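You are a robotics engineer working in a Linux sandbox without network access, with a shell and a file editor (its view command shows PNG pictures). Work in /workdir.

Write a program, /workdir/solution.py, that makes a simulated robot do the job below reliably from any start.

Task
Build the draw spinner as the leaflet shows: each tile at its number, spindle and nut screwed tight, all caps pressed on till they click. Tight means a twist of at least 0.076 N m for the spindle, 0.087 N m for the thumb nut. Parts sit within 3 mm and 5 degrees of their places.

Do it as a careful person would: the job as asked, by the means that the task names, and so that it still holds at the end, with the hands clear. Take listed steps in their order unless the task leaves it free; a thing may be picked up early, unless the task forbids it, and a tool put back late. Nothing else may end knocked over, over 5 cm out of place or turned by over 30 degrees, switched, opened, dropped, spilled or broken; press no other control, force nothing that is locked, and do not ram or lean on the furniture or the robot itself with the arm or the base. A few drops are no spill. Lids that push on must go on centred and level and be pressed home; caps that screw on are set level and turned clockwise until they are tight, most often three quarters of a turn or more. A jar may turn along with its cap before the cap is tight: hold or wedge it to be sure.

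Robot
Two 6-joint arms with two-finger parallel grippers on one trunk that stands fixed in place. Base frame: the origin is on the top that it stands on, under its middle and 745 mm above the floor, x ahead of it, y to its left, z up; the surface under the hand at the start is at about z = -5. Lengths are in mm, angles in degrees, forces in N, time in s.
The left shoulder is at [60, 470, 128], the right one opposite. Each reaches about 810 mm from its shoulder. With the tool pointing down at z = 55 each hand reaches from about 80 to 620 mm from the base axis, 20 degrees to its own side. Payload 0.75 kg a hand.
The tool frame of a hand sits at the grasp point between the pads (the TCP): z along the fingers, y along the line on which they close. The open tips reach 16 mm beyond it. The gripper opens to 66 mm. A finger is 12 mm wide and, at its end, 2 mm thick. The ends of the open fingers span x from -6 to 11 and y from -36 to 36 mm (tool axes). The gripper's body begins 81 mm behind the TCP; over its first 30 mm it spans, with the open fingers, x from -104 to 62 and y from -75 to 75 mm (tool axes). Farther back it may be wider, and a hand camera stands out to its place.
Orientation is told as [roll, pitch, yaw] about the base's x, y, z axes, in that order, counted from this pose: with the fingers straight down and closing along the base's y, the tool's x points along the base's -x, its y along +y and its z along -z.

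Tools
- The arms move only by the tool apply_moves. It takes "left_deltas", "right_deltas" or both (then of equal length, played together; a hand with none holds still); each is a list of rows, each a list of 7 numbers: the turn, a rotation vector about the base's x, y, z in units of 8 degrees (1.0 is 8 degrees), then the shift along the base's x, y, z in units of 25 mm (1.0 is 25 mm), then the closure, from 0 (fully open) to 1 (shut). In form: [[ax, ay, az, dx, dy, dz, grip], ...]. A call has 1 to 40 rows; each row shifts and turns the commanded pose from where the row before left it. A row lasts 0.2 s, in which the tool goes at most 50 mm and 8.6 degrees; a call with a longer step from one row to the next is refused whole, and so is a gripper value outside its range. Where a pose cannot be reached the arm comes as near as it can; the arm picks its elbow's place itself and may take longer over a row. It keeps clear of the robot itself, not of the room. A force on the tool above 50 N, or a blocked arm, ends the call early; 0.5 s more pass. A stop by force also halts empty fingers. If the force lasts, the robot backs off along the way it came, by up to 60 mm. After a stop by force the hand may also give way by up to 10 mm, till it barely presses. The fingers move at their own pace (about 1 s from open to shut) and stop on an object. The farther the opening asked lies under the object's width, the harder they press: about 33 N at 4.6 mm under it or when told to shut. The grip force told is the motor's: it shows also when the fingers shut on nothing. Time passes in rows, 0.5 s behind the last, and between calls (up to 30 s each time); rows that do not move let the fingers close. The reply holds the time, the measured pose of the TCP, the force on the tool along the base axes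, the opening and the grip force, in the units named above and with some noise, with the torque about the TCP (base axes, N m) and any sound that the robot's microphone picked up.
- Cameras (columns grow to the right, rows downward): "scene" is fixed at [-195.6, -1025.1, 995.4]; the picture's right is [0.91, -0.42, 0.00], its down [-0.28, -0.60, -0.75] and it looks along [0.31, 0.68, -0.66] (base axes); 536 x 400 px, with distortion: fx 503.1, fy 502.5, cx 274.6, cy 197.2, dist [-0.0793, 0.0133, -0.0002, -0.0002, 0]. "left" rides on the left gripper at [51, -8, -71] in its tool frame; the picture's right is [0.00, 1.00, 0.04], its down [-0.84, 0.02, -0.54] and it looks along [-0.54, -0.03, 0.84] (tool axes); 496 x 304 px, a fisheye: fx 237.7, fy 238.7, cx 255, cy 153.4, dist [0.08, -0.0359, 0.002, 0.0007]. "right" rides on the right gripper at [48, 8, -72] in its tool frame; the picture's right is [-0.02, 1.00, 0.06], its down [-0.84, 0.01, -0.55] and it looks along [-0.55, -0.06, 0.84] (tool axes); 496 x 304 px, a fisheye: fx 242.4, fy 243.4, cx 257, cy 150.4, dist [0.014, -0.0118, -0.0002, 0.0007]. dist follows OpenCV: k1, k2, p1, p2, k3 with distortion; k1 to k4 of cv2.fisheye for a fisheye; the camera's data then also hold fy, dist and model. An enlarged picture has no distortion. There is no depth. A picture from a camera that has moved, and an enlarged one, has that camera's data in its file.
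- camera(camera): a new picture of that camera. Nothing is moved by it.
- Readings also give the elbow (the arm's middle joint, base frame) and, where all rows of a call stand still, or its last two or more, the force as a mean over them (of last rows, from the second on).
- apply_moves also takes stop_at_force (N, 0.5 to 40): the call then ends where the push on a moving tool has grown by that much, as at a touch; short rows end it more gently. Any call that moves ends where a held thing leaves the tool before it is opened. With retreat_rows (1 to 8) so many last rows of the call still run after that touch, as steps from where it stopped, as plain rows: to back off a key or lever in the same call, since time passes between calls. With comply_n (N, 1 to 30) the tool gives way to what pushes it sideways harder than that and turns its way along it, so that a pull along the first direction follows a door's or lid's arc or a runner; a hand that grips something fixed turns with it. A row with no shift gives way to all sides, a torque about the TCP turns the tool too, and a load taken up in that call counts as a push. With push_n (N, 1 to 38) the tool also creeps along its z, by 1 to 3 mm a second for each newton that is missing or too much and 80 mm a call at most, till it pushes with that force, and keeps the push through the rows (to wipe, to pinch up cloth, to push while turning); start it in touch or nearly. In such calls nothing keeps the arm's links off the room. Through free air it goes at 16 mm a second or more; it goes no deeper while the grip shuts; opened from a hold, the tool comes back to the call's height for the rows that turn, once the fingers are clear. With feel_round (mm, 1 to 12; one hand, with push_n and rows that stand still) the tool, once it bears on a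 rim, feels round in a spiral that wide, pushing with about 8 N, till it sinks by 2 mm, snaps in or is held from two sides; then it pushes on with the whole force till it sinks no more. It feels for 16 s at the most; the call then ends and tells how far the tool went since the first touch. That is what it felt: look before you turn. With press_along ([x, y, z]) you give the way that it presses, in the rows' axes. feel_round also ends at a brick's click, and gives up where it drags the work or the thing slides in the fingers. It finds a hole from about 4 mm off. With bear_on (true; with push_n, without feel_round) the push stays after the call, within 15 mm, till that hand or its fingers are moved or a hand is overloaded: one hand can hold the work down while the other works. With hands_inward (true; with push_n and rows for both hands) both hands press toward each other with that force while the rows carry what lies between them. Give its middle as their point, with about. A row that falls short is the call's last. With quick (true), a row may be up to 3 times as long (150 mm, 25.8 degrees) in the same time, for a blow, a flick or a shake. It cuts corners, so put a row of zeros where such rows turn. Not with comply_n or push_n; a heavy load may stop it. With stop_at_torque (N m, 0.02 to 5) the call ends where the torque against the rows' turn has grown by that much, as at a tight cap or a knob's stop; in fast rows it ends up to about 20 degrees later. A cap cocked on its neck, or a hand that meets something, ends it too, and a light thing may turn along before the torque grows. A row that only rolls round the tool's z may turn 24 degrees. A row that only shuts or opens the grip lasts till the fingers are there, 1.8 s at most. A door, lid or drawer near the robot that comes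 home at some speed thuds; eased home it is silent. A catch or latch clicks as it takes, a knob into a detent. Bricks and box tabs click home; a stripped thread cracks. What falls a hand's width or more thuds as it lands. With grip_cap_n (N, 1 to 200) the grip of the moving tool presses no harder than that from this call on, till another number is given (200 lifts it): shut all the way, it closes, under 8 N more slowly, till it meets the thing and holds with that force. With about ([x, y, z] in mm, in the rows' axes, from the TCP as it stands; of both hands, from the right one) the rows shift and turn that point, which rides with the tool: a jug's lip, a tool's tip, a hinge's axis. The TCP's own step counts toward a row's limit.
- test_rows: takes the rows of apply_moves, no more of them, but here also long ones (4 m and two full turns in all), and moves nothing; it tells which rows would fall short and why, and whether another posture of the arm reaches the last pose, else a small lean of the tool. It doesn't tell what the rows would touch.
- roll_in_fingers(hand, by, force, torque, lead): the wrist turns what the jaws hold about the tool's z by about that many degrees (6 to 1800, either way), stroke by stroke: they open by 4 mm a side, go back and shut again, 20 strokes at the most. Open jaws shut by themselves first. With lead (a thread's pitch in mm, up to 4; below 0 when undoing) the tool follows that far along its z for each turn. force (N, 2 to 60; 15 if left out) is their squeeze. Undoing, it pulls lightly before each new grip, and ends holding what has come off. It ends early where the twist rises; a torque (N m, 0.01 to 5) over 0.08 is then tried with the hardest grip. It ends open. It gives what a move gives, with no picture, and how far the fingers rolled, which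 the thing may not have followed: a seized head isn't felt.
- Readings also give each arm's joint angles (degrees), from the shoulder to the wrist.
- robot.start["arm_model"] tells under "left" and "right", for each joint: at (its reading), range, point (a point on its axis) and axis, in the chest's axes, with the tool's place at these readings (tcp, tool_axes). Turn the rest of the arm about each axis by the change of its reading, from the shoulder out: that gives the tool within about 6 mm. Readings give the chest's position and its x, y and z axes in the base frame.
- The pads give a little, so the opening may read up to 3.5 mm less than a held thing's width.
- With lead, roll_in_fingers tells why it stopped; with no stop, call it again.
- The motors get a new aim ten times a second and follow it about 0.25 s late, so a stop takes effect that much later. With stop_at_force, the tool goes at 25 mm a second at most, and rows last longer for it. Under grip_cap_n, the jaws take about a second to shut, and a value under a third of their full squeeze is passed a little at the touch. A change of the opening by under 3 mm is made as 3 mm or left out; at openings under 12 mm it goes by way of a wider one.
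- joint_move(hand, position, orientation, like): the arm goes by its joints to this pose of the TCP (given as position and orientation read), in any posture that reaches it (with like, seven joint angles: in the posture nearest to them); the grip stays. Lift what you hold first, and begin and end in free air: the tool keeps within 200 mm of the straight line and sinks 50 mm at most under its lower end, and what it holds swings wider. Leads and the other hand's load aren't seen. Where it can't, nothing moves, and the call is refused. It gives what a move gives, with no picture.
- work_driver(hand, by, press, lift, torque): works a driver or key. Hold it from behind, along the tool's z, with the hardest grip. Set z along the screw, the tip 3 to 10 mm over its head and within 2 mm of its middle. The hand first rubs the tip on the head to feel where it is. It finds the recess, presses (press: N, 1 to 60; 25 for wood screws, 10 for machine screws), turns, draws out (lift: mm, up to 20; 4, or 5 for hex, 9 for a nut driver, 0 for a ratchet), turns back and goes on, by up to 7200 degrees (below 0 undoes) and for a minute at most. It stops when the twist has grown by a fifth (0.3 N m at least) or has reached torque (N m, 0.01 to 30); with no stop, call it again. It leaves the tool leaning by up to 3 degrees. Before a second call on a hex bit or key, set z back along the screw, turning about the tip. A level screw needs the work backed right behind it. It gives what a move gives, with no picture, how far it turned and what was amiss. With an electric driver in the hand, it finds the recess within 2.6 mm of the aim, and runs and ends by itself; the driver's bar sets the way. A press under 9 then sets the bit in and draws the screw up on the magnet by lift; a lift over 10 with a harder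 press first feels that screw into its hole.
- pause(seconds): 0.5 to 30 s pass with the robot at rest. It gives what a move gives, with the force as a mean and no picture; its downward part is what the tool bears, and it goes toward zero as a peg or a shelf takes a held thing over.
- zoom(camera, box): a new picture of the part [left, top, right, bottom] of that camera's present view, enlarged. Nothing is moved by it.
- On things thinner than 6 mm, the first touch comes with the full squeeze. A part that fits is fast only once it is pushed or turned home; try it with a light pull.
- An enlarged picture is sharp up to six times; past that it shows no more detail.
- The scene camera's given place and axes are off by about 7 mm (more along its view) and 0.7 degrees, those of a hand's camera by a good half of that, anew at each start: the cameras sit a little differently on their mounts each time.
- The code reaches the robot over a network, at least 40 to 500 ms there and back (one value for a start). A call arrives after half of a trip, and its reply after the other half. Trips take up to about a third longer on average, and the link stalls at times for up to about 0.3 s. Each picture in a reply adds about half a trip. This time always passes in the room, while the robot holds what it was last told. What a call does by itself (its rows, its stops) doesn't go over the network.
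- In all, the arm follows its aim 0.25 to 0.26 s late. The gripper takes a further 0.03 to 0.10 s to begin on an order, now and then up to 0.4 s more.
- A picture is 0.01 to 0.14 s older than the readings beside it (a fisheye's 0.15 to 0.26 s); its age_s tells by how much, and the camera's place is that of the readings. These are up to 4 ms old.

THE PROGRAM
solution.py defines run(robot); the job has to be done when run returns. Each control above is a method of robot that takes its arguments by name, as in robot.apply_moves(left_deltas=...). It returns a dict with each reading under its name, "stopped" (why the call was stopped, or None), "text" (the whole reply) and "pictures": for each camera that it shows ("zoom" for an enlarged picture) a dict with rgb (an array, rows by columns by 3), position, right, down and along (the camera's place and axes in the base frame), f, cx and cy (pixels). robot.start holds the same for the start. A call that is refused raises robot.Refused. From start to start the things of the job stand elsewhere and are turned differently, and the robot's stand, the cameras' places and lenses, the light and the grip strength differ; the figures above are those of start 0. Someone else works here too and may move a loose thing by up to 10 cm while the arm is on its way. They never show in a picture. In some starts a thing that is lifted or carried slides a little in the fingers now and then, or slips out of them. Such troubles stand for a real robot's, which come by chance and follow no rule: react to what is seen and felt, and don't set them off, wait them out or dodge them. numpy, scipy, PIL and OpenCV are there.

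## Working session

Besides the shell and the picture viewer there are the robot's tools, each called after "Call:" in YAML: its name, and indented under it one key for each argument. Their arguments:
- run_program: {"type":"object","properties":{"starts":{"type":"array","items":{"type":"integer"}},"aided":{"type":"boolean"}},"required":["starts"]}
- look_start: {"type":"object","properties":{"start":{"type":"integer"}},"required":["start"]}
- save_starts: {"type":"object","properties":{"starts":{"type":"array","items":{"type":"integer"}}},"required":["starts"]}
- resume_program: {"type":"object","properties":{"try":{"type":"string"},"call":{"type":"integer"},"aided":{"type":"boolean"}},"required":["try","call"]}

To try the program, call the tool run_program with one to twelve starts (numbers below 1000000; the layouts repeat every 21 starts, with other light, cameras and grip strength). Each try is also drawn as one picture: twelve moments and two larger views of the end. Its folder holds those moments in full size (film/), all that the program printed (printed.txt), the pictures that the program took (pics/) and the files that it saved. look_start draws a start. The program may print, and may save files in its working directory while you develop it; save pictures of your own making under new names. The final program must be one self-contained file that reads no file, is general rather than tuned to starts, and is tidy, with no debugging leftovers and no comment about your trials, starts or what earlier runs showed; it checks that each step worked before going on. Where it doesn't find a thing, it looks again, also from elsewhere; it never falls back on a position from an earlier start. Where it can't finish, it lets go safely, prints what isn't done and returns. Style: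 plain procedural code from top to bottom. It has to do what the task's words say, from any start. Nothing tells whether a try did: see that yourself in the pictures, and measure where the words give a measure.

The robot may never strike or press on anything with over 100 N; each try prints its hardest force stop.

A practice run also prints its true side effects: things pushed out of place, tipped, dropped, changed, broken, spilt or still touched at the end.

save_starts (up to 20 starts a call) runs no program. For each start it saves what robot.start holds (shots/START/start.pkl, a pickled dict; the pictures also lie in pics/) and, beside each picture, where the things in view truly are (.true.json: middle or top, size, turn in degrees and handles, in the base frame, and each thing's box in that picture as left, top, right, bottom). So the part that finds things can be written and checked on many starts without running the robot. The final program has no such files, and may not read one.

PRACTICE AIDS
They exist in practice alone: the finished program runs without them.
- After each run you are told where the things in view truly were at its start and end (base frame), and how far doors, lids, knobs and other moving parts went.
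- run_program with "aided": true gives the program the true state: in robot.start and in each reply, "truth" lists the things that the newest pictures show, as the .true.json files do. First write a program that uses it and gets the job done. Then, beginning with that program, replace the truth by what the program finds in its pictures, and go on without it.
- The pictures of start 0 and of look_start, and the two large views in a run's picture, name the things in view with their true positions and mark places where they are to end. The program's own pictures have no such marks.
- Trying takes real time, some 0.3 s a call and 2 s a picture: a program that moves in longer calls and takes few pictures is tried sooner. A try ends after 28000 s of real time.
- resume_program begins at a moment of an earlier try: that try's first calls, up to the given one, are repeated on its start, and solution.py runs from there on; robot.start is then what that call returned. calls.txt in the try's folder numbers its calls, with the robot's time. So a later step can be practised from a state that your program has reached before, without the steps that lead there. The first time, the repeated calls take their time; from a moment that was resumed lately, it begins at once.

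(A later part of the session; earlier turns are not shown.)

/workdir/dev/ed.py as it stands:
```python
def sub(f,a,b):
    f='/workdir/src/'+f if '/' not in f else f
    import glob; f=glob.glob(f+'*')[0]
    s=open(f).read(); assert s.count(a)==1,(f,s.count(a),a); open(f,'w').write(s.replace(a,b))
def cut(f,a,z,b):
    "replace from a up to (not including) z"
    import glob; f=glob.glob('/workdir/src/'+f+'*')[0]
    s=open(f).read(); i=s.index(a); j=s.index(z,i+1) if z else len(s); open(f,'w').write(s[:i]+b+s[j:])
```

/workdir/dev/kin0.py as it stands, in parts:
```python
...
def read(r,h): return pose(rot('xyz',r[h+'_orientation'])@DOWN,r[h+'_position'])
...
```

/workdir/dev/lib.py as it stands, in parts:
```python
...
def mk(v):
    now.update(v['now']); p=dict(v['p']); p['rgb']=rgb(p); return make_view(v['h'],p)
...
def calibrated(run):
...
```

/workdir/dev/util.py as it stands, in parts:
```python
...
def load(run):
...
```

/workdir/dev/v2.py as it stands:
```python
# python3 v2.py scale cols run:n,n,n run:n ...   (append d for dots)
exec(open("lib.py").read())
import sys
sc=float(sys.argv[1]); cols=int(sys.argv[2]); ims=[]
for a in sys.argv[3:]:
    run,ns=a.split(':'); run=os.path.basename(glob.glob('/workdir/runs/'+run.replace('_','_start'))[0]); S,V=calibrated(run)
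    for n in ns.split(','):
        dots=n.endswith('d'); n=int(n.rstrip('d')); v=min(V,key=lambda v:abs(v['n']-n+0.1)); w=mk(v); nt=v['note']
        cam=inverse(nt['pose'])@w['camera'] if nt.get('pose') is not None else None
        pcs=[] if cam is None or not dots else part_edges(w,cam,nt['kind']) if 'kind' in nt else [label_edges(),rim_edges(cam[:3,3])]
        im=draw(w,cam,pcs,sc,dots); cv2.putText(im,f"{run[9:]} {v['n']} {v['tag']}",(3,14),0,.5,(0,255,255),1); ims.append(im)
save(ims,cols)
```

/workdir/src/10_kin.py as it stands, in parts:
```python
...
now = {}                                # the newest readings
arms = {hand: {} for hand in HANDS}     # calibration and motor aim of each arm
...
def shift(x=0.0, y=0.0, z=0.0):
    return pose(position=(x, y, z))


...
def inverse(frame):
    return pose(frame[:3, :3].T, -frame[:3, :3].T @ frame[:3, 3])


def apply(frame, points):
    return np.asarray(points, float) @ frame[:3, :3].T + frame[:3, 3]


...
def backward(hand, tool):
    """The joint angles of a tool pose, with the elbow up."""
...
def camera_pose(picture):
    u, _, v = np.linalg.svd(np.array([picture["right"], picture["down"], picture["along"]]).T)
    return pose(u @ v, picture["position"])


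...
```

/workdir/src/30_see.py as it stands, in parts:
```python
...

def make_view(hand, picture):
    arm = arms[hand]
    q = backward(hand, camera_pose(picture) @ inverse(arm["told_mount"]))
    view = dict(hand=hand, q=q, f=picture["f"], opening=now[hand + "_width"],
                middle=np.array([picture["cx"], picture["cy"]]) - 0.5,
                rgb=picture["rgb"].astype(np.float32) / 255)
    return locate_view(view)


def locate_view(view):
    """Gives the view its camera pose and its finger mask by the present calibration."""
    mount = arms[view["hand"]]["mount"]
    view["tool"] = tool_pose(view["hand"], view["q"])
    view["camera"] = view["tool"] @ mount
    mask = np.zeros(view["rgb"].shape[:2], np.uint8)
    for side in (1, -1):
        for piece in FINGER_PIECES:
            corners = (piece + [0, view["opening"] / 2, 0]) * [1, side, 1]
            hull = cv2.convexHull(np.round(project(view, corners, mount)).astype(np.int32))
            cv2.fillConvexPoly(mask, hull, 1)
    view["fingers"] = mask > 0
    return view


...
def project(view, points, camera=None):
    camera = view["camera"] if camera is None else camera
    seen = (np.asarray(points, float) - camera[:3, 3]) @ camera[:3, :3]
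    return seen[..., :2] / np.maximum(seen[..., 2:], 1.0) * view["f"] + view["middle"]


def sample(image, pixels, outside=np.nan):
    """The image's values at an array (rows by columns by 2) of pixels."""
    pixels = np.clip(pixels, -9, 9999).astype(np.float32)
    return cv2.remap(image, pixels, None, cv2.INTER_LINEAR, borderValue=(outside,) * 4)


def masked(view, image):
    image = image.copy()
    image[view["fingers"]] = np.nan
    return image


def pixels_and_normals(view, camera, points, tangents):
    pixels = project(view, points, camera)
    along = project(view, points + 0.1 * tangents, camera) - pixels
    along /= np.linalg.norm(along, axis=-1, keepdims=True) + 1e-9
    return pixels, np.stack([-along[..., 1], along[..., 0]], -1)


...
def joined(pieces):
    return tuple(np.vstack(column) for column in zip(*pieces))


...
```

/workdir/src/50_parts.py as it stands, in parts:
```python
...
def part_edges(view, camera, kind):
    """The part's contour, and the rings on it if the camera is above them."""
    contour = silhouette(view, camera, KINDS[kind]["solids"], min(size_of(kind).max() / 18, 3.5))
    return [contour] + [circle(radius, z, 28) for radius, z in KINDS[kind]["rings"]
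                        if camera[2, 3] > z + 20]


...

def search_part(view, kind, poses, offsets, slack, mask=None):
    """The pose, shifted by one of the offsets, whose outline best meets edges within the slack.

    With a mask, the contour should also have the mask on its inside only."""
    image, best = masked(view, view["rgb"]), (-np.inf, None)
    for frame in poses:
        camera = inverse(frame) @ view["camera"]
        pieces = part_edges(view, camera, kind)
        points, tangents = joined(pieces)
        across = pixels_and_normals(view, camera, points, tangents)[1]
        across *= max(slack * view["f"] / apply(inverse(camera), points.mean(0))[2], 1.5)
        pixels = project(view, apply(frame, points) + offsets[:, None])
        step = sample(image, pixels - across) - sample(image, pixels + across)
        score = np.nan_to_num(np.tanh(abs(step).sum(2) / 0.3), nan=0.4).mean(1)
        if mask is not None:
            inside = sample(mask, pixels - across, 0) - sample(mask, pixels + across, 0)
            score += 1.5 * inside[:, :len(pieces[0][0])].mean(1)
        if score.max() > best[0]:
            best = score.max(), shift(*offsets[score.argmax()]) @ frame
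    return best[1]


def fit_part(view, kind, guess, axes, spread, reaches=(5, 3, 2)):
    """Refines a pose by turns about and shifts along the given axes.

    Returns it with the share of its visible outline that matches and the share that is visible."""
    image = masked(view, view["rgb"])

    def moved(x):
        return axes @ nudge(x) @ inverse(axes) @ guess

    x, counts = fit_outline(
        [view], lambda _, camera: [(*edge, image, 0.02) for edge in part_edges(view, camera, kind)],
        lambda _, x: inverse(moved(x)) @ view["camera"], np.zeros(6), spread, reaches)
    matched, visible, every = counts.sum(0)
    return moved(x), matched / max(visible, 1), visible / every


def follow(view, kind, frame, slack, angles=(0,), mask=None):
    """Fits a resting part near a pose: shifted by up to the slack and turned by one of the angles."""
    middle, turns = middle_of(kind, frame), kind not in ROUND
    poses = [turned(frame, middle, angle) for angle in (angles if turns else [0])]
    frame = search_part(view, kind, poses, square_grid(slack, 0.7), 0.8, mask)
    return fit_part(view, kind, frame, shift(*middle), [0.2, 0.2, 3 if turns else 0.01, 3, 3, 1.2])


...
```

```bash
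cd /workdir && grep -hE "touch|PRESSED|NO CLICK" runs/026_start{50,43,47}/log.txt | cut -c1-170
```

```text
369  touch right lean 0.03 [ 0.8 -0.3  0.6] [ 57.9  52.4  72.9   2.7  66.9 -87. ]
375  PRESSED 39 [ 0.2 -1.3 -1.1] [2.5, 0.1, 35.0] [-0.2  0.5  1.3  0.5 -1.5  0.1]
432  touch right lean 5.99 [-0.3 -1.   0.5] [ 57.6  37.1  46.4   2.6  72.2 -87.2]
438  NO CLICK 39 [-1.1 -2.6 -1. ] [5.6, 5.1, 39.3] [-0.2  0.8  1.9  0.6 -1.6  0.3]
452  touch right lean 6.01 [ 0.6 -0.1  0.6] [ 57.5  36.2  44.6   2.6  73.4 -87.3]
458  NO CLICK 39 [-0.1 -1.2 -0.5] [2.1, 1.6, 34.9] [-0.2  0.9  2.   0.7 -1.8  0.1]
472  touch right lean 6.0 [-0.1 -0.3  0.4] [ 57.7  36.6  45.4   2.6  72.9 -87.2]
478  NO CLICK 39 [-1.  -1.8 -0.9] [2.1, 2.8, 35.5] [-0.2  1.   2.2  0.5 -1.9  0. ]
492  touch right lean 5.97 [ 0.1 -1.2  1. ] [ 57.5  37.3  46.7   2.6  72.3 -87.3]
498  NO CLICK 39 [-0.9 -3.1 -0.7] [7.5, 8.7, 39.3] [-0.2  0.8  1.9  0.5 -1.5  0.2]
537  touch right lean 6.04 [-0.1 -0.6  0.2] [ 57.5  36.8  45.7   2.8  72.7 -87.3]
543  PRESSED 39 [-0.4 -0.7 -1.3] [10.3, 17.4, 42.3] [-0.2  0.   0.4  0.5 -0.4  0. ]
598  touch right lean 12.0 [ 0.6 -0.6  0.8] [ 48.8  33.2  39.7   2.8  69.2 -87.4]
604  NO CLICK 39 [-0.1 -0.9 -0.7] [4.1, 2.2, 33.8] [-0.1  0.1  0.4  0.4 -0.3  0. ]
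617  touch right lean 11.92 [1.  0.8 1.4] [ 48.8  32.9  39.1   2.9  69.5 -87.5]
622  PRESSED 35 [ 0.2  0.  -0.6] [2.2, 2.8, 30.7] [-0.1  0.1  0.5  0.4 -0.3 -0.1]
672  touch right lean 0.09 [-0.2  1.   0.6] [ 42.2  39.4  50.1   2.6  76.6 -87.4]
675  PRESSED 25 [-0.2  0.7 -1.3] [8.2, 7.5, 26.2] [-0.1  0.2  0.7  0.2 -0.8 -0.1]
721  touch right lean 0.06 [0.5 0.9 0.2] [ 46.7  56.3  79.3   2.7  64.5 -87.2]
724  PRESSED 25 [ 0.2  0.3 -1. ] [4.9, 4.1, 26.0] [-0.1  0.4  0.9  0.2 -1.1  0. ]
1173  touch right lean 3.06 [-0.4  0.4  1.2] [ 50.8  47.   50.3   2.6  81.4 -87. ]
1176  PRESSED 25 [-0.4 -0.1 -0.5] [1.7, 2.1, 25.7] [-0.1  0.1  0.5  0.3 -0.4 -0.1]
316  touch left lean 0.15 [ 1.  -0.6 -0.9] [-68.2  57.6  82.8   0.8  63.5  87. ]
317  PRESSED 12 [ 1.  -0.6 -1. ] [2.9, -4.2, 18.4] [ 0.1  0.1  0.2 -0.3 -0.3 -0. ]
395  touch left lean 0.06 [0.1 0.2 0.4] [-56.5  65.   93.9   0.5  59.6  87.1]
396  PRESSED 12 [0.1 0.2 0.3] [1.9, -4.7, 17.3] [ 0.2  0.2  0.4 -0.4 -0.5  0. ]
466  touch left lean 0.08 [-0.4  0.6  0.3] [-49.3  51.6  72.6   0.5  67.9  87.3]
467  PRESSED 12 [-0.3  1.  -0.6] [3.6, -4.8, 16.2] [ 0.1  0.1  0.4 -0.2 -0.5  0.1]
514  touch left lean 2.99 [ 0.3 -0.5  0.2] [-55.7  38.4  49.8   0.6  74.2  87.2]
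515  PRESSED 12 [ 0.3 -0.5 -1.1] [8.2, -10.1, 14.8] [ 0.1  0.3  0.8 -0.2 -0.9 -0.1]
563  touch right lean 0.09 [ 0.6 -0.1  0.1] [ 64.8  43.4  58.2  -0.5  73.3 -88.6]
565  PRESSED 19 [ 0.5 -0.2 -0.9] [-1.0, 0.3, 22.3] [-0.1 -0.   0.2  0.3 -0.2  0.3]
962  touch left lean 0.02 [-0.   0.1  0.1] [-59.2  55.8  66.1   0.8  78.1  87.2]
963  PRESSED 12 [-0.3  0.  -1. ] [3.4, -3.8, 15.9] [ 0.1 -0.1  0.1 -0.2 -0.1 -0.1]
348  touch left lean 0.01 [ 0.3 -0.6 -0.4] [-60.9  51.9  72.7  -3.   68.1 -89.4]
351  PRESSED 25 [-0.3 -0.6 -1.5] [1.1, -3.4, 30.4] [-0.1  0.1  0.4  0.2 -0.5  0.1]
420  touch left lean 0.07 [ 0.1 -0.7 -0.5] [-50.   47.9  65.9  -3.2  70.9 -89.3]
423  PRESSED 25 [-0.1 -0.7 -1.8] [3.2, -4.7, 26.9] [-0.1  0.1  0.5  0.3 -0.7 -0. ]
468  touch left lean 9.07 [ 0.8  0.  -0.4] [-50.7  34.   41.7  -3.   71.5  90.1]
471  PRESSED 25 [ 0.3  0.2 -1.7] [3.3, -3.6, 23.4] [ 0.1  0.3  0.7 -0.3 -0.7  0.1]
516  touch right lean 0.11 [ 0.  -0.7 -0. ] [52.  42.6 57.1 -2.4 76.5 85.1]
518  PRESSED 19 [-0.4 -1.3 -1. ] [2.4, 3.8, 21.0] [ 0.1  0.4  0.9 -0.2 -0.9  0.1]
565  touch right lean 0.04 [-0.3  0.3 -0.1] [62.3 48.3 67.  -2.3 72.2 84.9]
568  PRESSED 25 [-0.4 -0.2 -0.9] [1.2, 1.3, 26.7] [ 0.1  0.3  0.6 -0.2 -0.7 -0.2]
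1050  touch left lean 6.05 [-1.1  1.  -0.2] [-57.7  45.3  48.5  -2.8  79.2  89.4]
1051  PRESSED 12 [-1.3  0.8 -1.3] [3.4, -2.9, 13.7] [ 0.  -0.1  0.  -0.1 -0.  -0.1]
```

```bash
cd /workdir && cat dev/util.py; grep -h "!" runs/026_start*/log.txt | cut -d' ' -f3- | sed 's/[0-9.]\+/N/g' | sort | uniq -c | sort -rn | cut -c1-260 | head -20
```

```text
import pickle, numpy as np, cv2, glob, os
from scipy.spatial.transform import Rotation as Rot
np.set_printoptions(precision=2,suppress=True,linewidth=200)
def load(run):
    if not os.path.isdir(run): run=glob.glob(f'/workdir/runs/{run}*')[0]
    out=[]
    with open(run+'/log.pkl','rb') as f:
        while True:
            try: out.append(pickle.load(f))
            except EOFError: break
    import json
    files=sorted(glob.glob(run+'/pics/*.json'),key=lambda f:int(os.path.basename(f).split('_')[0]))
    meta=[(f,json.load(open(f))) for f in files if 'true' not in f]
    for n,name,kw,r,t in out:
        for c,p in r.get('pictures',{}).items():
            for k,(f,m) in enumerate(meta):
                if f.endswith(c+'.json') and np.allclose(m['position'],p['position']) and m['f']==p['f'] and m['cx']==p['cx']:
                    p['file']=f[:-4]+'png'; del meta[k]; break
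    return out
def rgb(p): return cv2.imread(p['file'])[:,:,::-1].copy()
def views(run):
    "zoom pictures with the readings before them and the note after them"
    L=load(run); out=[]; now={}
    for i,(n,name,kw,r,t) in enumerate(L):
        if 'time' in r: now=r
        if name=='zoom':
            nx=L[i+1] if i+1<len(L) else (0,'',{})
            out.append(dict(p=r['pictures']['zoom'],h=kw['camera'],box=kw['box'],now=now,tag=nx[1][5:] if nx[1].startswith('note:') else '',note=nx[2],n=n,truth=r.get('truth')))
    return L[0][3],out
     35 apply_moves heard: snap
      7 apply_moves stopped in row N (right hand): the torque grew by the amount asked; the commanded pose is now the measured one
      4 apply_moves stopped in row N (left hand): the torque grew by the amount asked; the commanded pose is now the measured one
      1 apply_moves stopped in row N (right hand): the held thing left the tool; the commanded pose is now the measured one
      1 apply_moves stopped in row N (left hand): the held thing left the tool; the commanded pose is now the measured one
```

```bash
cd /workdir && grep -E -B2 "BASE AGAIN|TROUBLE" runs/026_start*/log.txt | cut -c10-200 | head -90
```

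```text
start42/log.txt-205  held 55.0 [-0. -0.  0.  0.  0.  0.] 0.78 0.81 0.81
start42/log.txt-206  base [ 0.   0.   0.  -0.5  0.2 -0.1] [25 25 12 12]
start42/log.txt:210 BASE AGAIN [-0.2  0.2  0.1 -0.7 -0.2  0.3]
start42/log.txt-213  held 55.0 [-0.4 -0.2 -0.1  0.   0.1  0.1] 0.76 0.85 0.86
start42/log.txt-214  base [ 0.   0.  -0.7  0.2  0.4 -0.2] [22 23  3  3]
start42/log.txt:218 BASE AGAIN [-0.1  0.  -0.  -0.1 -0.3 -0.1]

start42/log.txt-232  held 55.0 [0. 0. 0. 0. 0. 0.] 0.76 0.76 0.76
start42/log.txt-233  base [ 0.  -0.   0.   0.4  0.7 -0.1] [25 29  5  5]
start42/log.txt:239 BASE AGAIN [-0.2  0.2 -0.  -0.1  0.2 -0.2]
start42/log.txt-242  held 55.0 [ 0.  0.  0. -0.  0.  0.] 0.82 0.77 0.78
start42/log.txt-243  base [ 0.  -0.  -0.   0.5  0.7 -0.1] [28 28  6  6]
start42/log.txt:247 BASE AGAIN [-0.1  0.1 -0.   0.1 -0.2  0.2]

start42/log.txt-431  held 14.7 [ 0.  0. -0.  0.  0. -0.] 0.85 0.88 0.85
start42/log.txt-432  base [ 0.  -0.   0.1 -0.3  0.  -0.3] [23 25  7  7]
start42/log.txt:434 BASE AGAIN [-0.2  0.  -0.  -0.3 -0.6  0.5]
start42/log.txt-437  held 14.7 [ 0.  0.  0.  0. -0. -0.] 0.85 0.82 0.9
start42/log.txt-438  base [ 0.   0.   0.1  0.2  0.5 -0.1] [23 25 10 10]
start42/log.txt:440 BASE AGAIN [-0.2  0.  -0.   0.1  0.   0.3]

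start42/log.txt-471 PLAN stud cap None right 69.58 69.58 lean 0 None [ 201.5 -231.3   -7. ] [400.9 -42.4  33.7]
start42/log.txt-475  close [ 0.  -0.  -0.  -0.3  0.3 -0.2] 0.2 1.0
start42/log.txt:476 TROUBLE the stud cap is no longer where it was [([-53.2, 74.1, 22.6], -89.0, 0)]

start42/log.txt-548  held 15.0 [-0. -0.  0.  0. -0.  0.] 0.79 0.79 0.27
start42/log.txt-549  base [-0.   0.  -0.   0.1  0.4  0.2] [26 27 12 12]
start42/log.txt:551 BASE AGAIN [-0.1  0.  -0.  -0.2 -0.2  0.7]
start42/log.txt-554  held 14.7 [-0. -0. -0. -0. -0.  0.] 0.82 0.85 0.23
start42/log.txt-555  base [-0.   0.  -0.1  0.4  0.6  0.1] [26 27 12 12]
start42/log.txt:557 BASE AGAIN [-0.2  0.1 -0.   0.1 -0.1  0.3]

start42/log.txt-887  held 27.5 [-0. -0. -0.  0.  0.  0.] 0.67 0.67 0.69
start42/log.txt-887  STUCK [ 0.5 -0.5  4.5] [-1.1, 1.2, -3.1]
start42/log.txt:889 TROUBLE the arrow does not go on [([-5.3, 6.4, 99.6], -58.0, 1)]

start42/log.txt-1028  ON [-0.3  0.1  0. ] [-3.9, -5.8, 5.2]
start42/log.txt-1029   stroke 315.78 0.1 [-0.3, -2.8, -4.3] 26.9 [-1.2  0.2 79.4]
start42/log.txt:1032 TROUBLE row 1 steps farther than a row can; nothing moved [([-2.6, 1.2, 79.6], 117.0, 0)]
start42/log.txt-1039  base [-0.   0.  -0.  -0.1 -0.1 -0.2] [89 93 60 61]
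start42/log.txt:1043 TROUBLE row 1 steps farther than a row can; nothing moved [([-2.6, 1.3, 79.6], 117.0, 0)]
start42/log.txt-1050  base [-0.   0.  -0.   0.1 -0.  -0.2] [92 93 63 63]
start42/log.txt:1054 TROUBLE row 1 steps farther than a row can; nothing moved [([-2.7, 1.4, 79.6], 117.0, 0)]
start42/log.txt-1061  base [-0.   0.  -0.  -0.4  0.2  0.1] [91 93 62 63]
start42/log.txt:1065 TROUBLE row 1 steps farther than a row can; nothing moved [([-2.3, 1.2, 79.6], 117.0, 0)]
start42/log.txt-1072  base [-0.   0.   0.   0.1 -0.2  0. ] [90 92 64 64]
start42/log.txt:1076 TROUBLE row 1 steps farther than a row can; nothing moved [([-2.5, 1.4, 79.6], 117.0, 0)]
start42/log.txt-1083  base [ 0.  -0.   0.   0.5  0.5 -0.8] [88 92 64 65]
start42/log.txt:1087 TROUBLE row 1 steps farther than a row can; nothing moved [([-3.0, 0.9, 79.6], 117.0, 0)]

start44/log.txt-139  held 55.1 [ 0.  0. -0. -0.  0. -0.] 0.86 0.88 0.86
start44/log.txt-140  base [-0.  -0.   0.  -0.  -0.1 -0. ] [19 20  7  7]
start44/log.txt:144 BASE AGAIN [ 0.2  0.3  0.  -0.2 -0.  -0.5]
start44/log.txt-147  held 55.1 [ 0.  0. -0. -0.  0.  0.] 0.89 0.89 0.93
start44/log.txt-148  base [ 0.  -0.  -0.   0.1  0.2 -0.2] [20 21  5  7]
start44/log.txt:152 BASE AGAIN [ 0.2  0.2  0.  -0.1  0.2 -0.4]

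start44/log.txt-322  held 14.9 [ 0.1  2.2 -0.  -0.1 -0.1  0.3] 0.63 0.79 0.62
start44/log.txt-323  base [-0.   0.  -0.  -1.1  1.   0. ] [35 35  6  8]
start44/log.txt:325 BASE AGAIN [-0.1 -0.2  0.  -1.6  0.2  0.5]
start44/log.txt-328  held 14.9 [ 0.  0. -0. -0.  0. -0.] 0.66 0.66 0.63
start44/log.txt-329  base [-0.   0.1 -0.   0.5  0.7  0. ] [31 33  8  9]
start44/log.txt:331 BASE AGAIN [-0.1 -0.3 -0.   0.1  0.   0.3]

start44/log.txt-510 PLAN stud cap None right 139.7 139.7 lean 0 None [ 236.2 -397.2   -5.9] [183.8 -19.4  34.5]
start44/log.txt-514  close [ 0.   0.   0.  -6.6  3.2  0. ] 0.0 1.0
start44/log.txt:515 TROUBLE the stud cap is no longer where it was [([-53.9, -76.1, 22.8], -61.0, 0)]

start44/log.txt-579 PLAN lying spindle None right 30.47 30.47 lean 36 spindle [ 370.  -206.2   -6.2] [ 385.8 -209.5   -3.5]
start44/log.txt-583  close [ 0.   0.   0.1  2.3 -3.9 -0.6] 0.16 1.0
start44/log.txt:584 TROUBLE the lying spindle is no longer where it was [([-267.1, 97.6, -14.2], -98.0, 98)]

start47/log.txt-197  shut 55.0 32.7 [-0.1 -0.1 -0.1 -0.8  0.  -0.1] 0.89 0.86
start47/log.txt-199 ! apply_moves stopped in row 2 (left hand): the held thing left the tool; the commanded pose is now the measured one
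start47/log.txt:200 TROUBLE the left arm was stopped: stopped in row 2 (left hand): the held thing left the tool; the commanded pose is now the measured one [([-411.4, -68.9, -18.5], -36.0, 0

start47/log.txt-571 PLAN lying spindle None right 10000.0 93.6 lean 0 lying spindle [ 419.8 -196.    -8.7] [ 322.9 -173.6   -8.5]
start47/log.txt-575  close [-0.   0.   0.7  6.5 -3.5  0.6] 0.27 1.0
start47/log.txt:576 TROUBLE the lying spindle is no longer where it was [([-131.7, 131.9, -15.5], 134.0, 98)]

start47/log.txt-587 PLAN lying spindle None right 10000.0 93.58 lean 0 lying spindle [ 420.1 -197.4   -8.4] [ 322.9 -173.6   -8.5]
start47/log.txt-591  close [ 0.   0.   3.3  0.5 -2.3 -0.8] 0.34 1.0
start47/log.txt:592 TROUBLE the lying spindle is no longer where it was [([-131.7, 131.9, -15.5], 134.0, 98)]

start47/log.txt-629 PLAN lying spindle None right 15.72 15.72 lean 36 spindle [ 323.  -174.7   -8.5] [188.   13.9  -6.2]
start47/log.txt-631  close [-0.   0.  -1.3 -1.8  3.9  0.4] 0.21 1.0
start47/log.txt:632 TROUBLE the lying spindle is no longer where it was [([-124.7, 176.0, -15.5], 11.0, 98)]

start47/log.txt-764  shut 28.8 33.0 [-0.1 -0.  -0.  -0.  -0.8 -0. ] 0.88 0.81
start47/log.txt-766 ! apply_moves stopped in row 5 (right hand): the held thing left the tool; the commanded pose is now the measured one
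```

```bash
cd /workdir && grep -hE " base |DONE" runs/026_start{43,48}/log.txt | cut -c1-120; ls runs/026_start43; cat runs/026_start43/printed.txt
```

```text
105  base [-0.1 -0.   0.1 -0.9 -0.3 -0.4] [28 28 17 23]
122 DONE tile 1 219.2 [([-17.4, 1.3, 6.6], -89.0, 0)]
140  base [-0.   0.   0.   0.4  0.  -0. ] [31 31 29 33]
157 DONE tile 2 269.6 [([-15.8, -3.6, 6.6], -162.0, 0)]
198  base [-0.1  0.1 -0.   0.1  0.5  0.3] [30 32 32 36]
215 DONE tile 3 366.1 [([-11.5, -3.2, 6.6], 127.0, 0)]
230  base [-0.2  0.1 -0.   0.4 -0.3  0.2] [27 29 31 32]
246 DONE tile 4 411.7 [([-10.1, 1.9, 6.6], 55.0, 0)]
262  base [-0.1  0.1 -0.  -0.3 -0.3 -0. ] [37 38 30 30]
277 DONE tile 5 456.7 [([-14.3, 4.7, 6.6], -18.0, 0)]
293  base [-0.1  0.1 -0.  -0.   0.1 -0.2] [36 38 44 46]
308  base [-0.1  0.   0.  -0.3  0.2 -0.5] [40 40 29 29]
320 DONE stud cap 1 524.0 [([-3.6, 0.9, 20.6], 9.0, 0)]
368  base [ 0.   0.1  0.1  0.   0.  -0.1] [30 32 42 43]
387  base [ 0.   0.1 -0.1  0.4  0.4  0. ] [30 34 39 40]
399 DONE stud cap 2 664.0 [([-1.4, -3.4, 21.6], -108.0, 0)]
442  base [ 0.   0.  -0.  -0.1 -0.2  0.4] [27 29 18 19]
458  base [ 0.  -0.1  0.   0.   0.3  0.2] [38 39 45 46]
470 DONE stud cap 3 785.2 [([2.9, -2.4, 20.6], 119.0, 0)]
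487  base [ 0.  -0.  -0.1  0.4 -0.3 -0.1] [24 24 19 19]
506  base [-0.   0.   0.1 -0.4  0.2  0.2] [28 31 43 43]
518 DONE stud cap 4 868.6 [([3.1, 1.9, 20.6], -53.0, 0)]
534  base [-0.1  0.  -0.1  0.5 -0.2 -0. ] [38 43 26 28]
553  base [-0.1 -0.   0.  -0.2 -0.1  0.1] [22 24 31 31]
568 DONE stud cap 5 952.9 [([-0.8, 4.0, 20.6], 159.0, 0)]
612  base [-0.2  0.   0.   0.2  0.   0.1] [83 85 62 63]
681 DONE spindle  1235.2 [([-3.4, -0.2, 43.6], 95.0, 0)]
701  base [-0.  -0.  -3.5  0.2 -0.4  0. ] [44 45 18 30]
725 DONE bearing  1305.8 [([-3.6, -0.1, 28.6], 105.0, 0)]
744  base [ 0.   0.1 -0.6 -0.2 -0.5 -0.2] [79 80 53 53]
767 DONE arrow  1374.7 [([-3.9, -8.7, 43.6], 87.0, 0)]
786  base [-0.  -0.  -0.   0.1 -0.1 -0.3] [48 49 29 30]
806 DONE spacer  1440.0 [([-3.6, 0.4, 58.6], -97.0, 0)]
852  base [-0.2  0.   0.   0.2 -0.1 -0.2] [89 89 64 65]
916 DONE thumb nut  1700.7 [([-3.8, 0.5, 71.6], -21.0, 0)]
935  base [ 0.1  0.  -0.2 -0.1 -0.7  0.3] [76 78 51 51]
955  base [ 0.   0.  -0.   0.7  0.6 -0. ] [89 91 59 59]
966 DONE end cap  1793.8 [([-4.4, 0.6, 87.6], 123.0, 0)]
118  base [ 0.  -0.1 -0.1  1.1 -0.1  0.3] [24 26 20 26]
135 DONE tile 1 264.1 [([-13.8, 1.2, 9.4], -73.0, 0)]
153  base [-0.  -0.   0.2 -0.8  0.5 -0.5] [29 35 41 46]
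169 DONE tile 2 322.0 [([-13.5, 0.5, 9.4], -146.0, 0)]
187  base [-0.  -0.1 -0.2  0.1 -1.  -0.2] [31 32 36 41]
202 DONE tile 3 379.4 [([-15.3, -1.0, 9.4], 143.0, 0)]
222  base [-0.   0.   0.2  0.6  0.3 -0.4] [32 32 27 34]
235 DONE tile 4 438.9 [([-13.1, -0.7, 9.4], 71.0, 0)]
252  base [ 0.1 -0.  -0.3  0.   0.  -0.1] [41 44 28 28]
271 DONE tile 5 507.7 [([-14.1, 0.8, 9.4], -1.0, 0)]
291  base [ 0.1 -0.   0.2 -0.8  0.4  0.1] [29 34 33 33]
308  base [-0.   0.  -0.   0.1  0.1  0.2] [42 45 46 48]
319 DONE stud cap 1 598.3 [([0.6, 0.9, 23.4], -100.0, 0)]
336  base [ 0.   0.   0.   0.   0.4 -0.3] [25 25 14 15]
352  base [-0.   0.1 -0.  -0.1 -0.1 -0.7] [30 33 29 31]
366 DONE stud cap 2 680.9 [([0.2, 0.9, 23.4], -81.0, 0)]
383  base [ 0.  -0.  -0.1 -0.  -0.3 -0.4] [30 32  7  7]
389  base [ 0.  -0.  -0.1  0.8  0.5 -0.5] [29 31  4  4]
403  base [-0.1 -0.1 -0.   0.3  0.5 -0.5] [32 36 40 41]
416 DONE stud cap 3 775.4 [([-1.2, 0.2, 23.4], 103.0, 0)]
435  base [-0.  -0.   0.  -0.3  0.1 -0.3] [28 28 26 26]
454  base [-0.1 -0.   0.   0.1  0.1 -0.2] [31 35 46 47]
465 DONE stud cap 4 868.9 [([-0.6, -0.8, 23.4], 5.0, 0)]
496  base [-0.   0.  -0.  -0.4 -0.4  0.4] [27 29 24 24]
511  base [-0.   0.  -0.   0.3 -0.1  0.3] [31 34 35 39]
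525 DONE stud cap 5 984.6 [([0.9, -1.2, 23.4], -101.0, 0)]
613  base [-0.   0.1  0.   0.2 -0.3  0. ] [80 85 52 55]
670 DONE spindle  1338.8 [([1.4, 0.7, 46.4], 150.0, 0)]
687  base [ 0.   0.   0.   0.1  0.2 -0.3] [89 90 53 55]
708 DONE bearing  1406.9 [([1.3, 0.5, 31.4], 143.0, 0)]
726  base [ 0.  -0.1 -0.1  0.  -0.5 -0.1] [84 87 51 51]
745 DONE arrow  1473.0 [([8.1, 6.3, 46.4], -134.0, 0)]
764  base [ 0.   0.   0.1  0.   0.4 -0.5] [89 90 49 53]
781 DONE spacer  1539.8 [([1.3, 0.5, 61.4], 172.0, 0)]
801  base [-0.1  0.1 -0.  -0.1 -0.3 -0.4] [90 92 50 54]
863 DONE thumb nut  1758.5 [([1.4, 0.9, 73.4], -137.0, 0)]
880  base [ 0.   0.1  0.   0.   0.3 -0.1] [87 88 52 53]
897  base [-0.   0.1 -0.  -0.1  0.  -0. ] [88 92 62 63]
909 DONE end cap  1838.8 [([1.4, 0.5, 90.4], 30.0, 0)]
calls.txt
film
film.png
log.pkl
log.txt
pics
printed.txt
solution.py
state.pkl
The spinner is built.
```

```bash
cd /workdir/dev && ls -t | head -12 | tr '\n' ' '; grep -l note_parts *.py; echo; cat $(grep -l note_parts *.py | tail -1)
```

```text
st.py ex9.py v2.py n1.py tr.py rec.py ed.py out lib.py p1.py src_old1 v1.py p1.py

# offline plan test on the true layouts
exec(open("lib.py").read())
import json,time,sys
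def log(*a):
    if VERB: print('   ',*[round(float(x)) if isinstance(x,(float,np.floating)) else x.round() if isinstance(x,np.ndarray) else x for x in a])
NAME={'brass stud cap':'stud cap','ball bearing':'bearing','spinner arrow':'arrow','white spacer':'spacer','green end cap':'end cap'}
COL={'yellow':1,'green':2,'red':3,'blue':4,'purple':5}
VERB=0
for run in sys.argv[1:]:
    S,V=calibrated(run); ncal=[n for n,name,*_ in load(run) if name=='note:cal'][0]; V=[v for v in V if 18<v['n']<=ncal]
    f=f'out/parts_{run}.pkl'; table['parts']=[]
    if os.path.exists(f): table.update(pickle.load(open(f,'rb')))
    else:
        if 'leaflet' not in table: table['leaflet']=find_leaflet([mk(v) for v in V if v['tag']=='leaflet'])[1]
        note_parts([mk(v) for v in V if v['tag']!='leaflet'],0.5); pickle.dump(dict(table),open(f,'wb'))
    out=[]; t0=time.time()
    def take(robot,part,plan): out.append(f"{part['kind'][:2]}{'>' if 'rests_as' in plan else ''}{plan['hand'][0].upper()}{plan['lean']}:{plan['cost']:.0f}")
    def set_down(robot,part,place,rests_as):
        fr=place@LYING[rests_as] if rests_as!=part['kind'] else place
        part.update(kind=rests_as,pose=levelled(fr,table['z']),relays=part.get('relays',0)+1)
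    def search(*a): pass
    for step in STEPS:
        try:
            part,target=fetch(None,*step); part.update(step=step,pose=target)
        except Trouble as e: out.append(f'!!{e}')
    print(run,table['base'][:2,3].round(),missing_kinds(),round(time.time()-t0),' '.join(out))
```

```bash
cd /workdir/dev && cat >> lib.py <<'E'
def states(run):
    A={}
    with open(f'/workdir/runs/{run}/state.pkl','rb') as f:
        while True:
            try: n,a,t=pickle.load(f)
            except EOFError: break
            A[n]=(a,t)
    return A
def runs_of(args): return sorted(os.path.basename(f) for a in args for f in glob.glob('/workdir/runs/'+a.replace('_','_start')+('' if '_' in a else '_*')))
E
cat > q1.py <<'E'
# offline: close and after fits.  python3 q1.py tags kinds runs
exec(open("lib.py").read())
import sys,collections
D=collections.defaultdict(list)
for run in runs_of(sys.argv[3:]):
    S,V=calibrated(run); A=states(run)
    for v in V:
        if v['tag'] in sys.argv[1].split(',') and (sys.argv[2]=='all' or any(k in v['note']['kind'] for k in sys.argv[2].split(','))):
            kind=v['note']['kind']; t=A[v['n']-1][1]
            part=min((p for p in t['parts'] if p['kind']==kind),key=lambda p:abs(p['pose']-v['note']['pose']).max())
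            w=mk(v); f,m,vis=follow(w,kind,part['pose'],*((8,(-3,0,3)) if v['tag']=='close' else (2.1,)))
            d=(f-part['pose'])[:3,3]; D[v['tag'],kind].append((m,np.hypot(*d[:2]),run[9:],v['n']))
for k in sorted(D):
    a=sorted(D[k]); print(k,len(a),'med',round(a[len(a)//2][0],2),'rms',np.sqrt(np.mean([x[1]**2 for x in a])).round(2),' '.join(f'{x[2]}:{x[3]}={x[0]:.2f}/{x[1]:.1f}' for x in a[:5]))
E
python3 q1.py close,after all 026
```

```text
('after', 'arrow') 6 med 0.72 rms 0.85 44:827=0.59/0.9 47:850=0.71/0.9 43:766=0.72/0.7 50:959=0.72/0.8 42:941=0.74/1.1
('after', 'bearing') 7 med 0.48 rms 0.7 44:785=0.39/0.9 48:707=0.42/0.6 50:918=0.48/0.4 44:787=0.48/0.6 42:775=0.49/0.9
('after', 'end cap') 5 med 0.84 rms 0.39 44:983=0.74/0.4 50:1163=0.79/0.4 48:894=0.84/0.3 47:1038=0.89/0.5 43:951=0.97/0.3
('after', 'spacer') 6 med 0.83 rms 0.64 43:805=0.72/0.3 44:865=0.80/0.6 48:780=0.83/0.7 47:888=0.83/0.7 50:996=0.84/0.8
('after', 'spindle') 6 med 0.55 rms 0.77 44:744=0.46/0.7 42:735=0.47/0.9 48:669=0.50/0.7 50:876=0.55/1.1 43:680=0.59/0.7
('after', 'stud cap') 33 med 0.69 rms 0.95 50:523=0.00/3.0 44:401=0.42/0.8 42:573=0.44/1.9 42:395=0.51/0.2 50:659=0.59/0.6
('after', 'thumb nut') 5 med 0.54 rms 1.0 50:1129=0.51/0.3 48:862=0.53/0.5 47:1001=0.54/0.7 44:954=0.64/2.0 43:915=0.74/0.4
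('after', 'tile') 30 med 0.75 rms 0.89 50:251=0.48/1.4 47:299=0.54/1.5 50:322=0.60/0.9 50:195=0.62/0.8 48:168=0.65/0.5
('close', 'arrow') 7 med 0.9 rms 1.0 44:791=0.78/1.3 50:924=0.87/0.4 47:818=0.88/0.2 42:780=0.90/1.8 42:908=0.91/0.1
('close', 'bearing') 7 med 0.81 rms 1.14 50:882=0.70/0.6 44:749=0.75/1.5 43:686=0.80/0.3 42:740=0.81/1.3 48:674=0.82/0.2
('close', 'end cap') 5 med 0.8 rms 0.97 50:1134=0.75/0.9 44:959=0.79/1.6 48:867=0.80/0.2 47:1007=0.82/1.1 43:921=0.85/0.5
('close', 'lying spindle') 14 med 0.43 rms 3.25 44:583=0.16/4.5 47:631=0.21/4.2 47:575=0.27/7.4 48:529=0.30/3.6 47:591=0.34/2.3
('close', 'spacer') 6 med 0.81 rms 0.83 48:750=0.61/0.6 44:832=0.71/1.0 43:772=0.78/0.1 42:947=0.81/1.0 50:964=0.90/0.9
('close', 'spindle') 6 med 0.54 rms 2.23 50:796=0.44/3.2 44:673=0.49/1.2 42:664=0.53/1.2 43:601=0.54/1.7 48:602=0.57/0.6
('close', 'stud cap') 36 med 0.74 rms 1.7 44:514=0.00/7.3 42:475=0.20/0.4 48:470=0.32/1.7 48:370=0.56/0.7 44:311=0.59/0.6
('close', 'thumb nut') 9 med 0.77 rms 1.32 44:870=0.42/1.4 48:785=0.51/1.1 47:919=0.69/1.7 50:1028=0.74/1.5 50:1002=0.77/1.9
('close', 'tile') 38 med 0.83 rms 2.06 48:93=0.06/10.1 48:206=0.71/0.6 47:159=0.75/0.5 42:192=0.75/1.2 42:167=0.75/0.6
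```

```bash
cd /workdir/dev && cat > /tmp/e.py <<'E'
import sys; sys.path.insert(0,'/workdir/dev')
from ed import *
cut('30','def make_view','def locate_view','''def make_view(hand, picture):
    """A picture with what is known of it, shrunk if it is enlarged more than it is sharp."""
    q = backward(hand, camera_pose(picture) @ inverse(arms[hand]["told_mount"]))
    scale = min(1.0, 600 / picture["f"])
    rgb = cv2.resize(picture["rgb"].astype(np.float32) / 255, None, fx=scale, fy=scale,
                     interpolation=cv2.INTER_AREA)
    return locate_view(dict(hand=hand, q=q, opening=now[hand + "_width"], rgb=rgb,
                            f=scale * picture["f"],
                            middle=scale * np.array([picture["cx"], picture["cy"]]) - 0.5))


''')
E
python3 /tmp/e.py; python3 q1.py close,after all 026
cat > /tmp/e.py <<'E'
import sys; sys.path.insert(0,'/workdir/dev')
from ed import *
cut('50','def search_part','def fit_part','''def search_part(view, kind, poses, offsets, slack, mask=None):
    """The pose, shifted by one of the offsets, whose outline best meets edges within the slack.

    The picture should be even just outside the contour, and a mask should lie inside it only."""
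    image, best = masked(view, view["rgb"]), (-np.inf, None)

    def contrast(first, second):
        return np.nan_to_num(np.tanh(abs(first - second).sum(2) / SAT), nan=0.4)

    for frame in poses:
        camera = inverse(frame) @ view["camera"]
        pieces = part_edges(view, camera, kind)
        points, tangents = joined(pieces)
        across = pixels_and_normals(view, camera, points, tangents)[1]
        across *= max(slack * view["f"] / apply(inverse(camera), points.mean(0))[2], 1.5)
        pixels = project(view, apply(frame, points) + offsets[:, None])
        inner, outer, beyond = (sample(image, pixels + k * across) for k in (-1, 1, 3))
        apart = -PEN * contrast(outer, beyond)
        if mask is not None:
            apart += 1.5 * (sample(mask, pixels - across, 0) - sample(mask, pixels + across, 0))
        score = contrast(inner, outer).mean(1) + apart[:, :len(pieces[0][0])].mean(1)
        if score.max() > best[0]:
            best = score.max(), shift(*offsets[score.argmax()]) @ frame
    return best[1]

import os; SAT=float(os.environ.get('SAT',0.15)); PEN=float(os.environ.get('PEN',0.5))
''')
E
python3 /tmp/e.py; for s in 0.3 0.15; do for p in 0.4 0.8; do echo $s $p; SAT=$s PEN=$p python3 q1.py close,after spindle,stud,nut 026; done; done
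```

```text
('after', 'arrow') 6 med 0.72 rms 0.85 44:827=0.59/0.9 47:850=0.71/0.9 43:766=0.72/0.7 50:959=0.72/0.8 42:941=0.74/1.1
('after', 'bearing') 7 med 0.53 rms 0.72 44:787=0.47/0.7 42:775=0.50/0.9 44:785=0.50/0.9 50:918=0.53/0.4 43:724=0.54/0.6
('after', 'end cap') 5 med 0.89 rms 0.41 50:1163=0.83/0.4 48:894=0.88/0.3 44:983=0.89/0.5 47:1038=0.92/0.5 43:951=0.99/0.3
('after', 'spacer') 6 med 0.86 rms 0.63 43:805=0.71/0.3 44:865=0.81/0.6 47:888=0.84/0.7 42:978=0.86/0.5 50:996=0.87/0.8
('after', 'spindle') 6 med 0.55 rms 0.77 44:744=0.46/0.7 42:735=0.47/0.9 48:669=0.50/0.7 50:876=0.55/1.1 43:680=0.59/0.7
('after', 'stud cap') 33 med 0.75 rms 0.96 50:523=0.00/3.0 42:573=0.42/1.9 44:401=0.53/0.8 42:395=0.56/0.3 42:452=0.58/0.5
('after', 'thumb nut') 5 med 0.59 rms 1.01 47:1001=0.57/0.8 48:862=0.58/0.4 50:1129=0.59/0.3 44:954=0.60/2.0 43:915=0.71/0.4
('after', 'tile') 30 med 0.75 rms 0.89 50:251=0.48/1.4 47:299=0.54/1.5 50:322=0.60/0.9 50:195=0.62/0.8 48:168=0.65/0.5
('close', 'arrow') 7 med 0.9 rms 1.0 44:791=0.78/1.3 50:924=0.87/0.4 47:818=0.88/0.2 42:780=0.90/1.8 42:908=0.91/0.1
('close', 'bearing') 7 med 0.81 rms 1.11 44:749=0.72/1.4 50:882=0.76/0.6 43:686=0.79/0.3 42:740=0.81/1.4 48:674=0.85/0.2
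('close', 'end cap') 5 med 0.9 rms 0.95 48:867=0.82/0.1 50:1134=0.85/0.8 44:959=0.90/1.5 47:1007=0.91/1.1 43:921=0.99/0.5
('close', 'lying spindle') 14 med 0.43 rms 3.25 44:583=0.16/4.5 47:631=0.21/4.2 47:575=0.27/7.4 48:529=0.30/3.6 47:591=0.34/2.3
('close', 'spacer') 6 med 0.85 rms 0.88 43:772=0.79/0.1 42:947=0.83/1.0 48:750=0.84/1.0 44:832=0.85/0.9 47:856=0.90/1.0
('close', 'spindle') 6 med 0.54 rms 2.23 50:796=0.44/3.2 44:673=0.49/1.2 42:664=0.53/1.2 43:601=0.54/1.7 48:602=0.57/0.6
('close', 'stud cap') 36 med 0.79 rms 1.68 44:514=0.00/7.3 42:534=0.31/1.0 47:382=0.62/3.2 44:311=0.65/0.6 48:470=0.65/0.7
('close', 'thumb nut') 9 med 0.77 rms 1.44 48:785=0.64/1.1 44:870=0.71/1.8 47:919=0.71/2.1 47:893=0.73/1.1 50:1002=0.77/1.9
('close', 'tile') 38 med 0.83 rms 2.06 48:93=0.06/10.1 48:206=0.71/0.6 47:159=0.75/0.5 42:192=0.75/1.2 42:167=0.75/0.6
0.3 0.4
('after', 'spindle') 6 med 0.55 rms 0.77 44:744=0.46/0.7 42:735=0.47/0.9 48:669=0.50/0.7 50:876=0.55/1.1 43:680=0.59/0.7
('after', 'stud cap') 33 med 0.75 rms 1.11 50:523=0.00/3.0 42:452=0.28/3.3 42:573=0.42/1.9 44:401=0.53/0.8 42:395=0.54/0.2
('after', 'thumb nut') 5 med 0.59 rms 1.01 47:1001=0.57/0.8 48:862=0.58/0.4 50:1129=0.59/0.3 44:954=0.60/2.0 43:915=0.68/0.4
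('close', 'lying spindle') 14 med 0.44 rms 2.97 44:583=0.24/4.7 47:631=0.25/0.8 48:578=0.26/1.2 47:575=0.27/7.4 47:649=0.29/2.4
('close', 'spindle') 6 med 0.54 rms 2.21 44:673=0.47/1.1 50:796=0.48/3.2 42:664=0.53/1.2 43:601=0.54/1.7 48:602=0.57/0.6
('close', 'stud cap') 36 med 0.78 rms 1.75 44:514=0.00/7.3 42:534=0.31/1.0 42:417=0.40/3.1 47:382=0.62/3.2 48:470=0.65/0.7
('close', 'thumb nut') 9 med 0.74 rms 1.41 47:919=0.70/2.1 48:785=0.71/0.6 44:870=0.71/1.8 47:893=0.73/1.1 42:984=0.74/1.0
0.3 0.8
('after', 'spindle') 6 med 0.55 rms 0.77 44:744=0.46/0.7 42:735=0.47/0.9 48:669=0.50/0.7 50:876=0.55/1.1 43:680=0.59/0.7
('after', 'stud cap') 33 med 0.74 rms 1.12 50:523=0.00/3.0 42:452=0.28/3.3 42:573=0.42/1.9 44:401=0.53/0.8 42:395=0.54/0.2
('after', 'thumb nut') 5 med 0.59 rms 1.01 47:1001=0.57/0.8 48:862=0.58/0.5 50:1129=0.59/0.3 43:915=0.68/0.4 44:954=0.68/2.0
('close', 'lying spindle') 14 med 0.38 rms 4.76 44:583=0.24/4.7 48:578=0.24/1.2 44:646=0.26/2.5 47:631=0.26/10.5 47:575=0.27/7.4
('close', 'spindle') 6 med 0.53 rms 2.24 50:796=0.42/3.3 44:673=0.47/1.1 42:664=0.53/1.2 43:601=0.53/1.7 48:602=0.58/0.6
('close', 'stud cap') 36 med 0.78 rms 1.82 44:514=0.00/7.3 42:534=0.31/1.0 42:483=0.33/3.1 42:417=0.40/3.1 47:382=0.62/3.2
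('close', 'thumb nut') 9 med 0.77 rms 1.41 47:919=0.70/2.1 48:785=0.71/0.6 44:870=0.71/1.8 42:984=0.75/1.0 50:1002=0.77/1.9
0.15 0.4
('after', 'spindle') 6 med 0.55 rms 0.77 42:735=0.43/0.9 44:744=0.46/0.7 48:669=0.50/0.7 50:876=0.55/1.1 47:752=0.58/0.2
('after', 'stud cap') 33 med 0.75 rms 0.96 50:523=0.00/3.0 42:573=0.42/1.9 44:401=0.53/0.8 42:395=0.54/0.2 42:452=0.58/0.5
('after', 'thumb nut') 5 med 0.59 rms 1.0 47:1001=0.54/0.7 48:862=0.58/0.4 50:1129=0.59/0.3 43:915=0.68/0.4 44:954=0.68/2.0
('close', 'lying spindle') 14 med 0.41 rms 4.57 47:591=0.23/10.5 47:631=0.25/0.8 47:649=0.26/1.0 47:575=0.27/7.4 47:607=0.27/8.9
('close', 'spindle') 6 med 0.56 rms 2.23 50:796=0.42/3.3 44:673=0.47/1.1 42:664=0.53/1.2 43:601=0.56/1.7 48:602=0.57/0.6
('close', 'stud cap') 36 med 0.78 rms 1.75 44:514=0.00/7.3 42:534=0.31/1.0 42:417=0.40/3.1 47:382=0.62/3.2 44:311=0.68/0.6
('close', 'thumb nut') 9 med 0.75 rms 1.41 47:919=0.65/2.1 44:870=0.71/1.8 47:893=0.73/1.1 48:785=0.74/0.6 42:984=0.75/1.0
0.15 0.8
('after', 'spindle') 6 med 0.55 rms 0.77 44:744=0.46/0.7 42:735=0.47/0.9 48:669=0.50/0.7 50:876=0.55/1.1 47:752=0.58/0.2
('after', 'stud cap') 33 med 0.74 rms 1.12 50:523=0.00/3.0 42:452=0.28/3.3 42:573=0.42/1.9 44:401=0.53/0.8 42:395=0.54/0.2
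('after', 'thumb nut') 5 med 0.62 rms 1.0 47:1001=0.54/0.7 48:862=0.58/0.5 50:1129=0.62/0.3 43:915=0.68/0.4 44:954=0.68/2.0
('close', 'lying spindle') 14 med 0.37 rms 3.66 48:578=0.24/1.2 47:631=0.25/0.8 47:649=0.26/1.0 44:646=0.27/1.3 47:575=0.27/7.4
('close', 'spindle') 6 med 0.53 rms 2.24 50:796=0.42/3.3 44:673=0.47/1.1 42:664=0.53/1.2 43:601=0.53/1.7 48:602=0.58/0.6
('close', 'stud cap') 36 med 0.77 rms 2.22 44:514=0.00/7.3 47:358=0.22/5.6 44:422=0.30/4.1 42:534=0.31/1.0 42:483=0.33/3.1
('close', 'thumb nut') 9 med 0.74 rms 1.41 50:1002=0.70/1.9 47:919=0.70/2.1 44:870=0.71/1.8 47:893=0.73/1.1 48:785=0.74/0.6
```

```bash
cd /workdir/dev && python3 v2.py 0.62 4 026_44:583,583d,646,646d 026_47:575,575d,631,631d 026_48:578,578d 026_42:534,417
```

```text
(no output)
```

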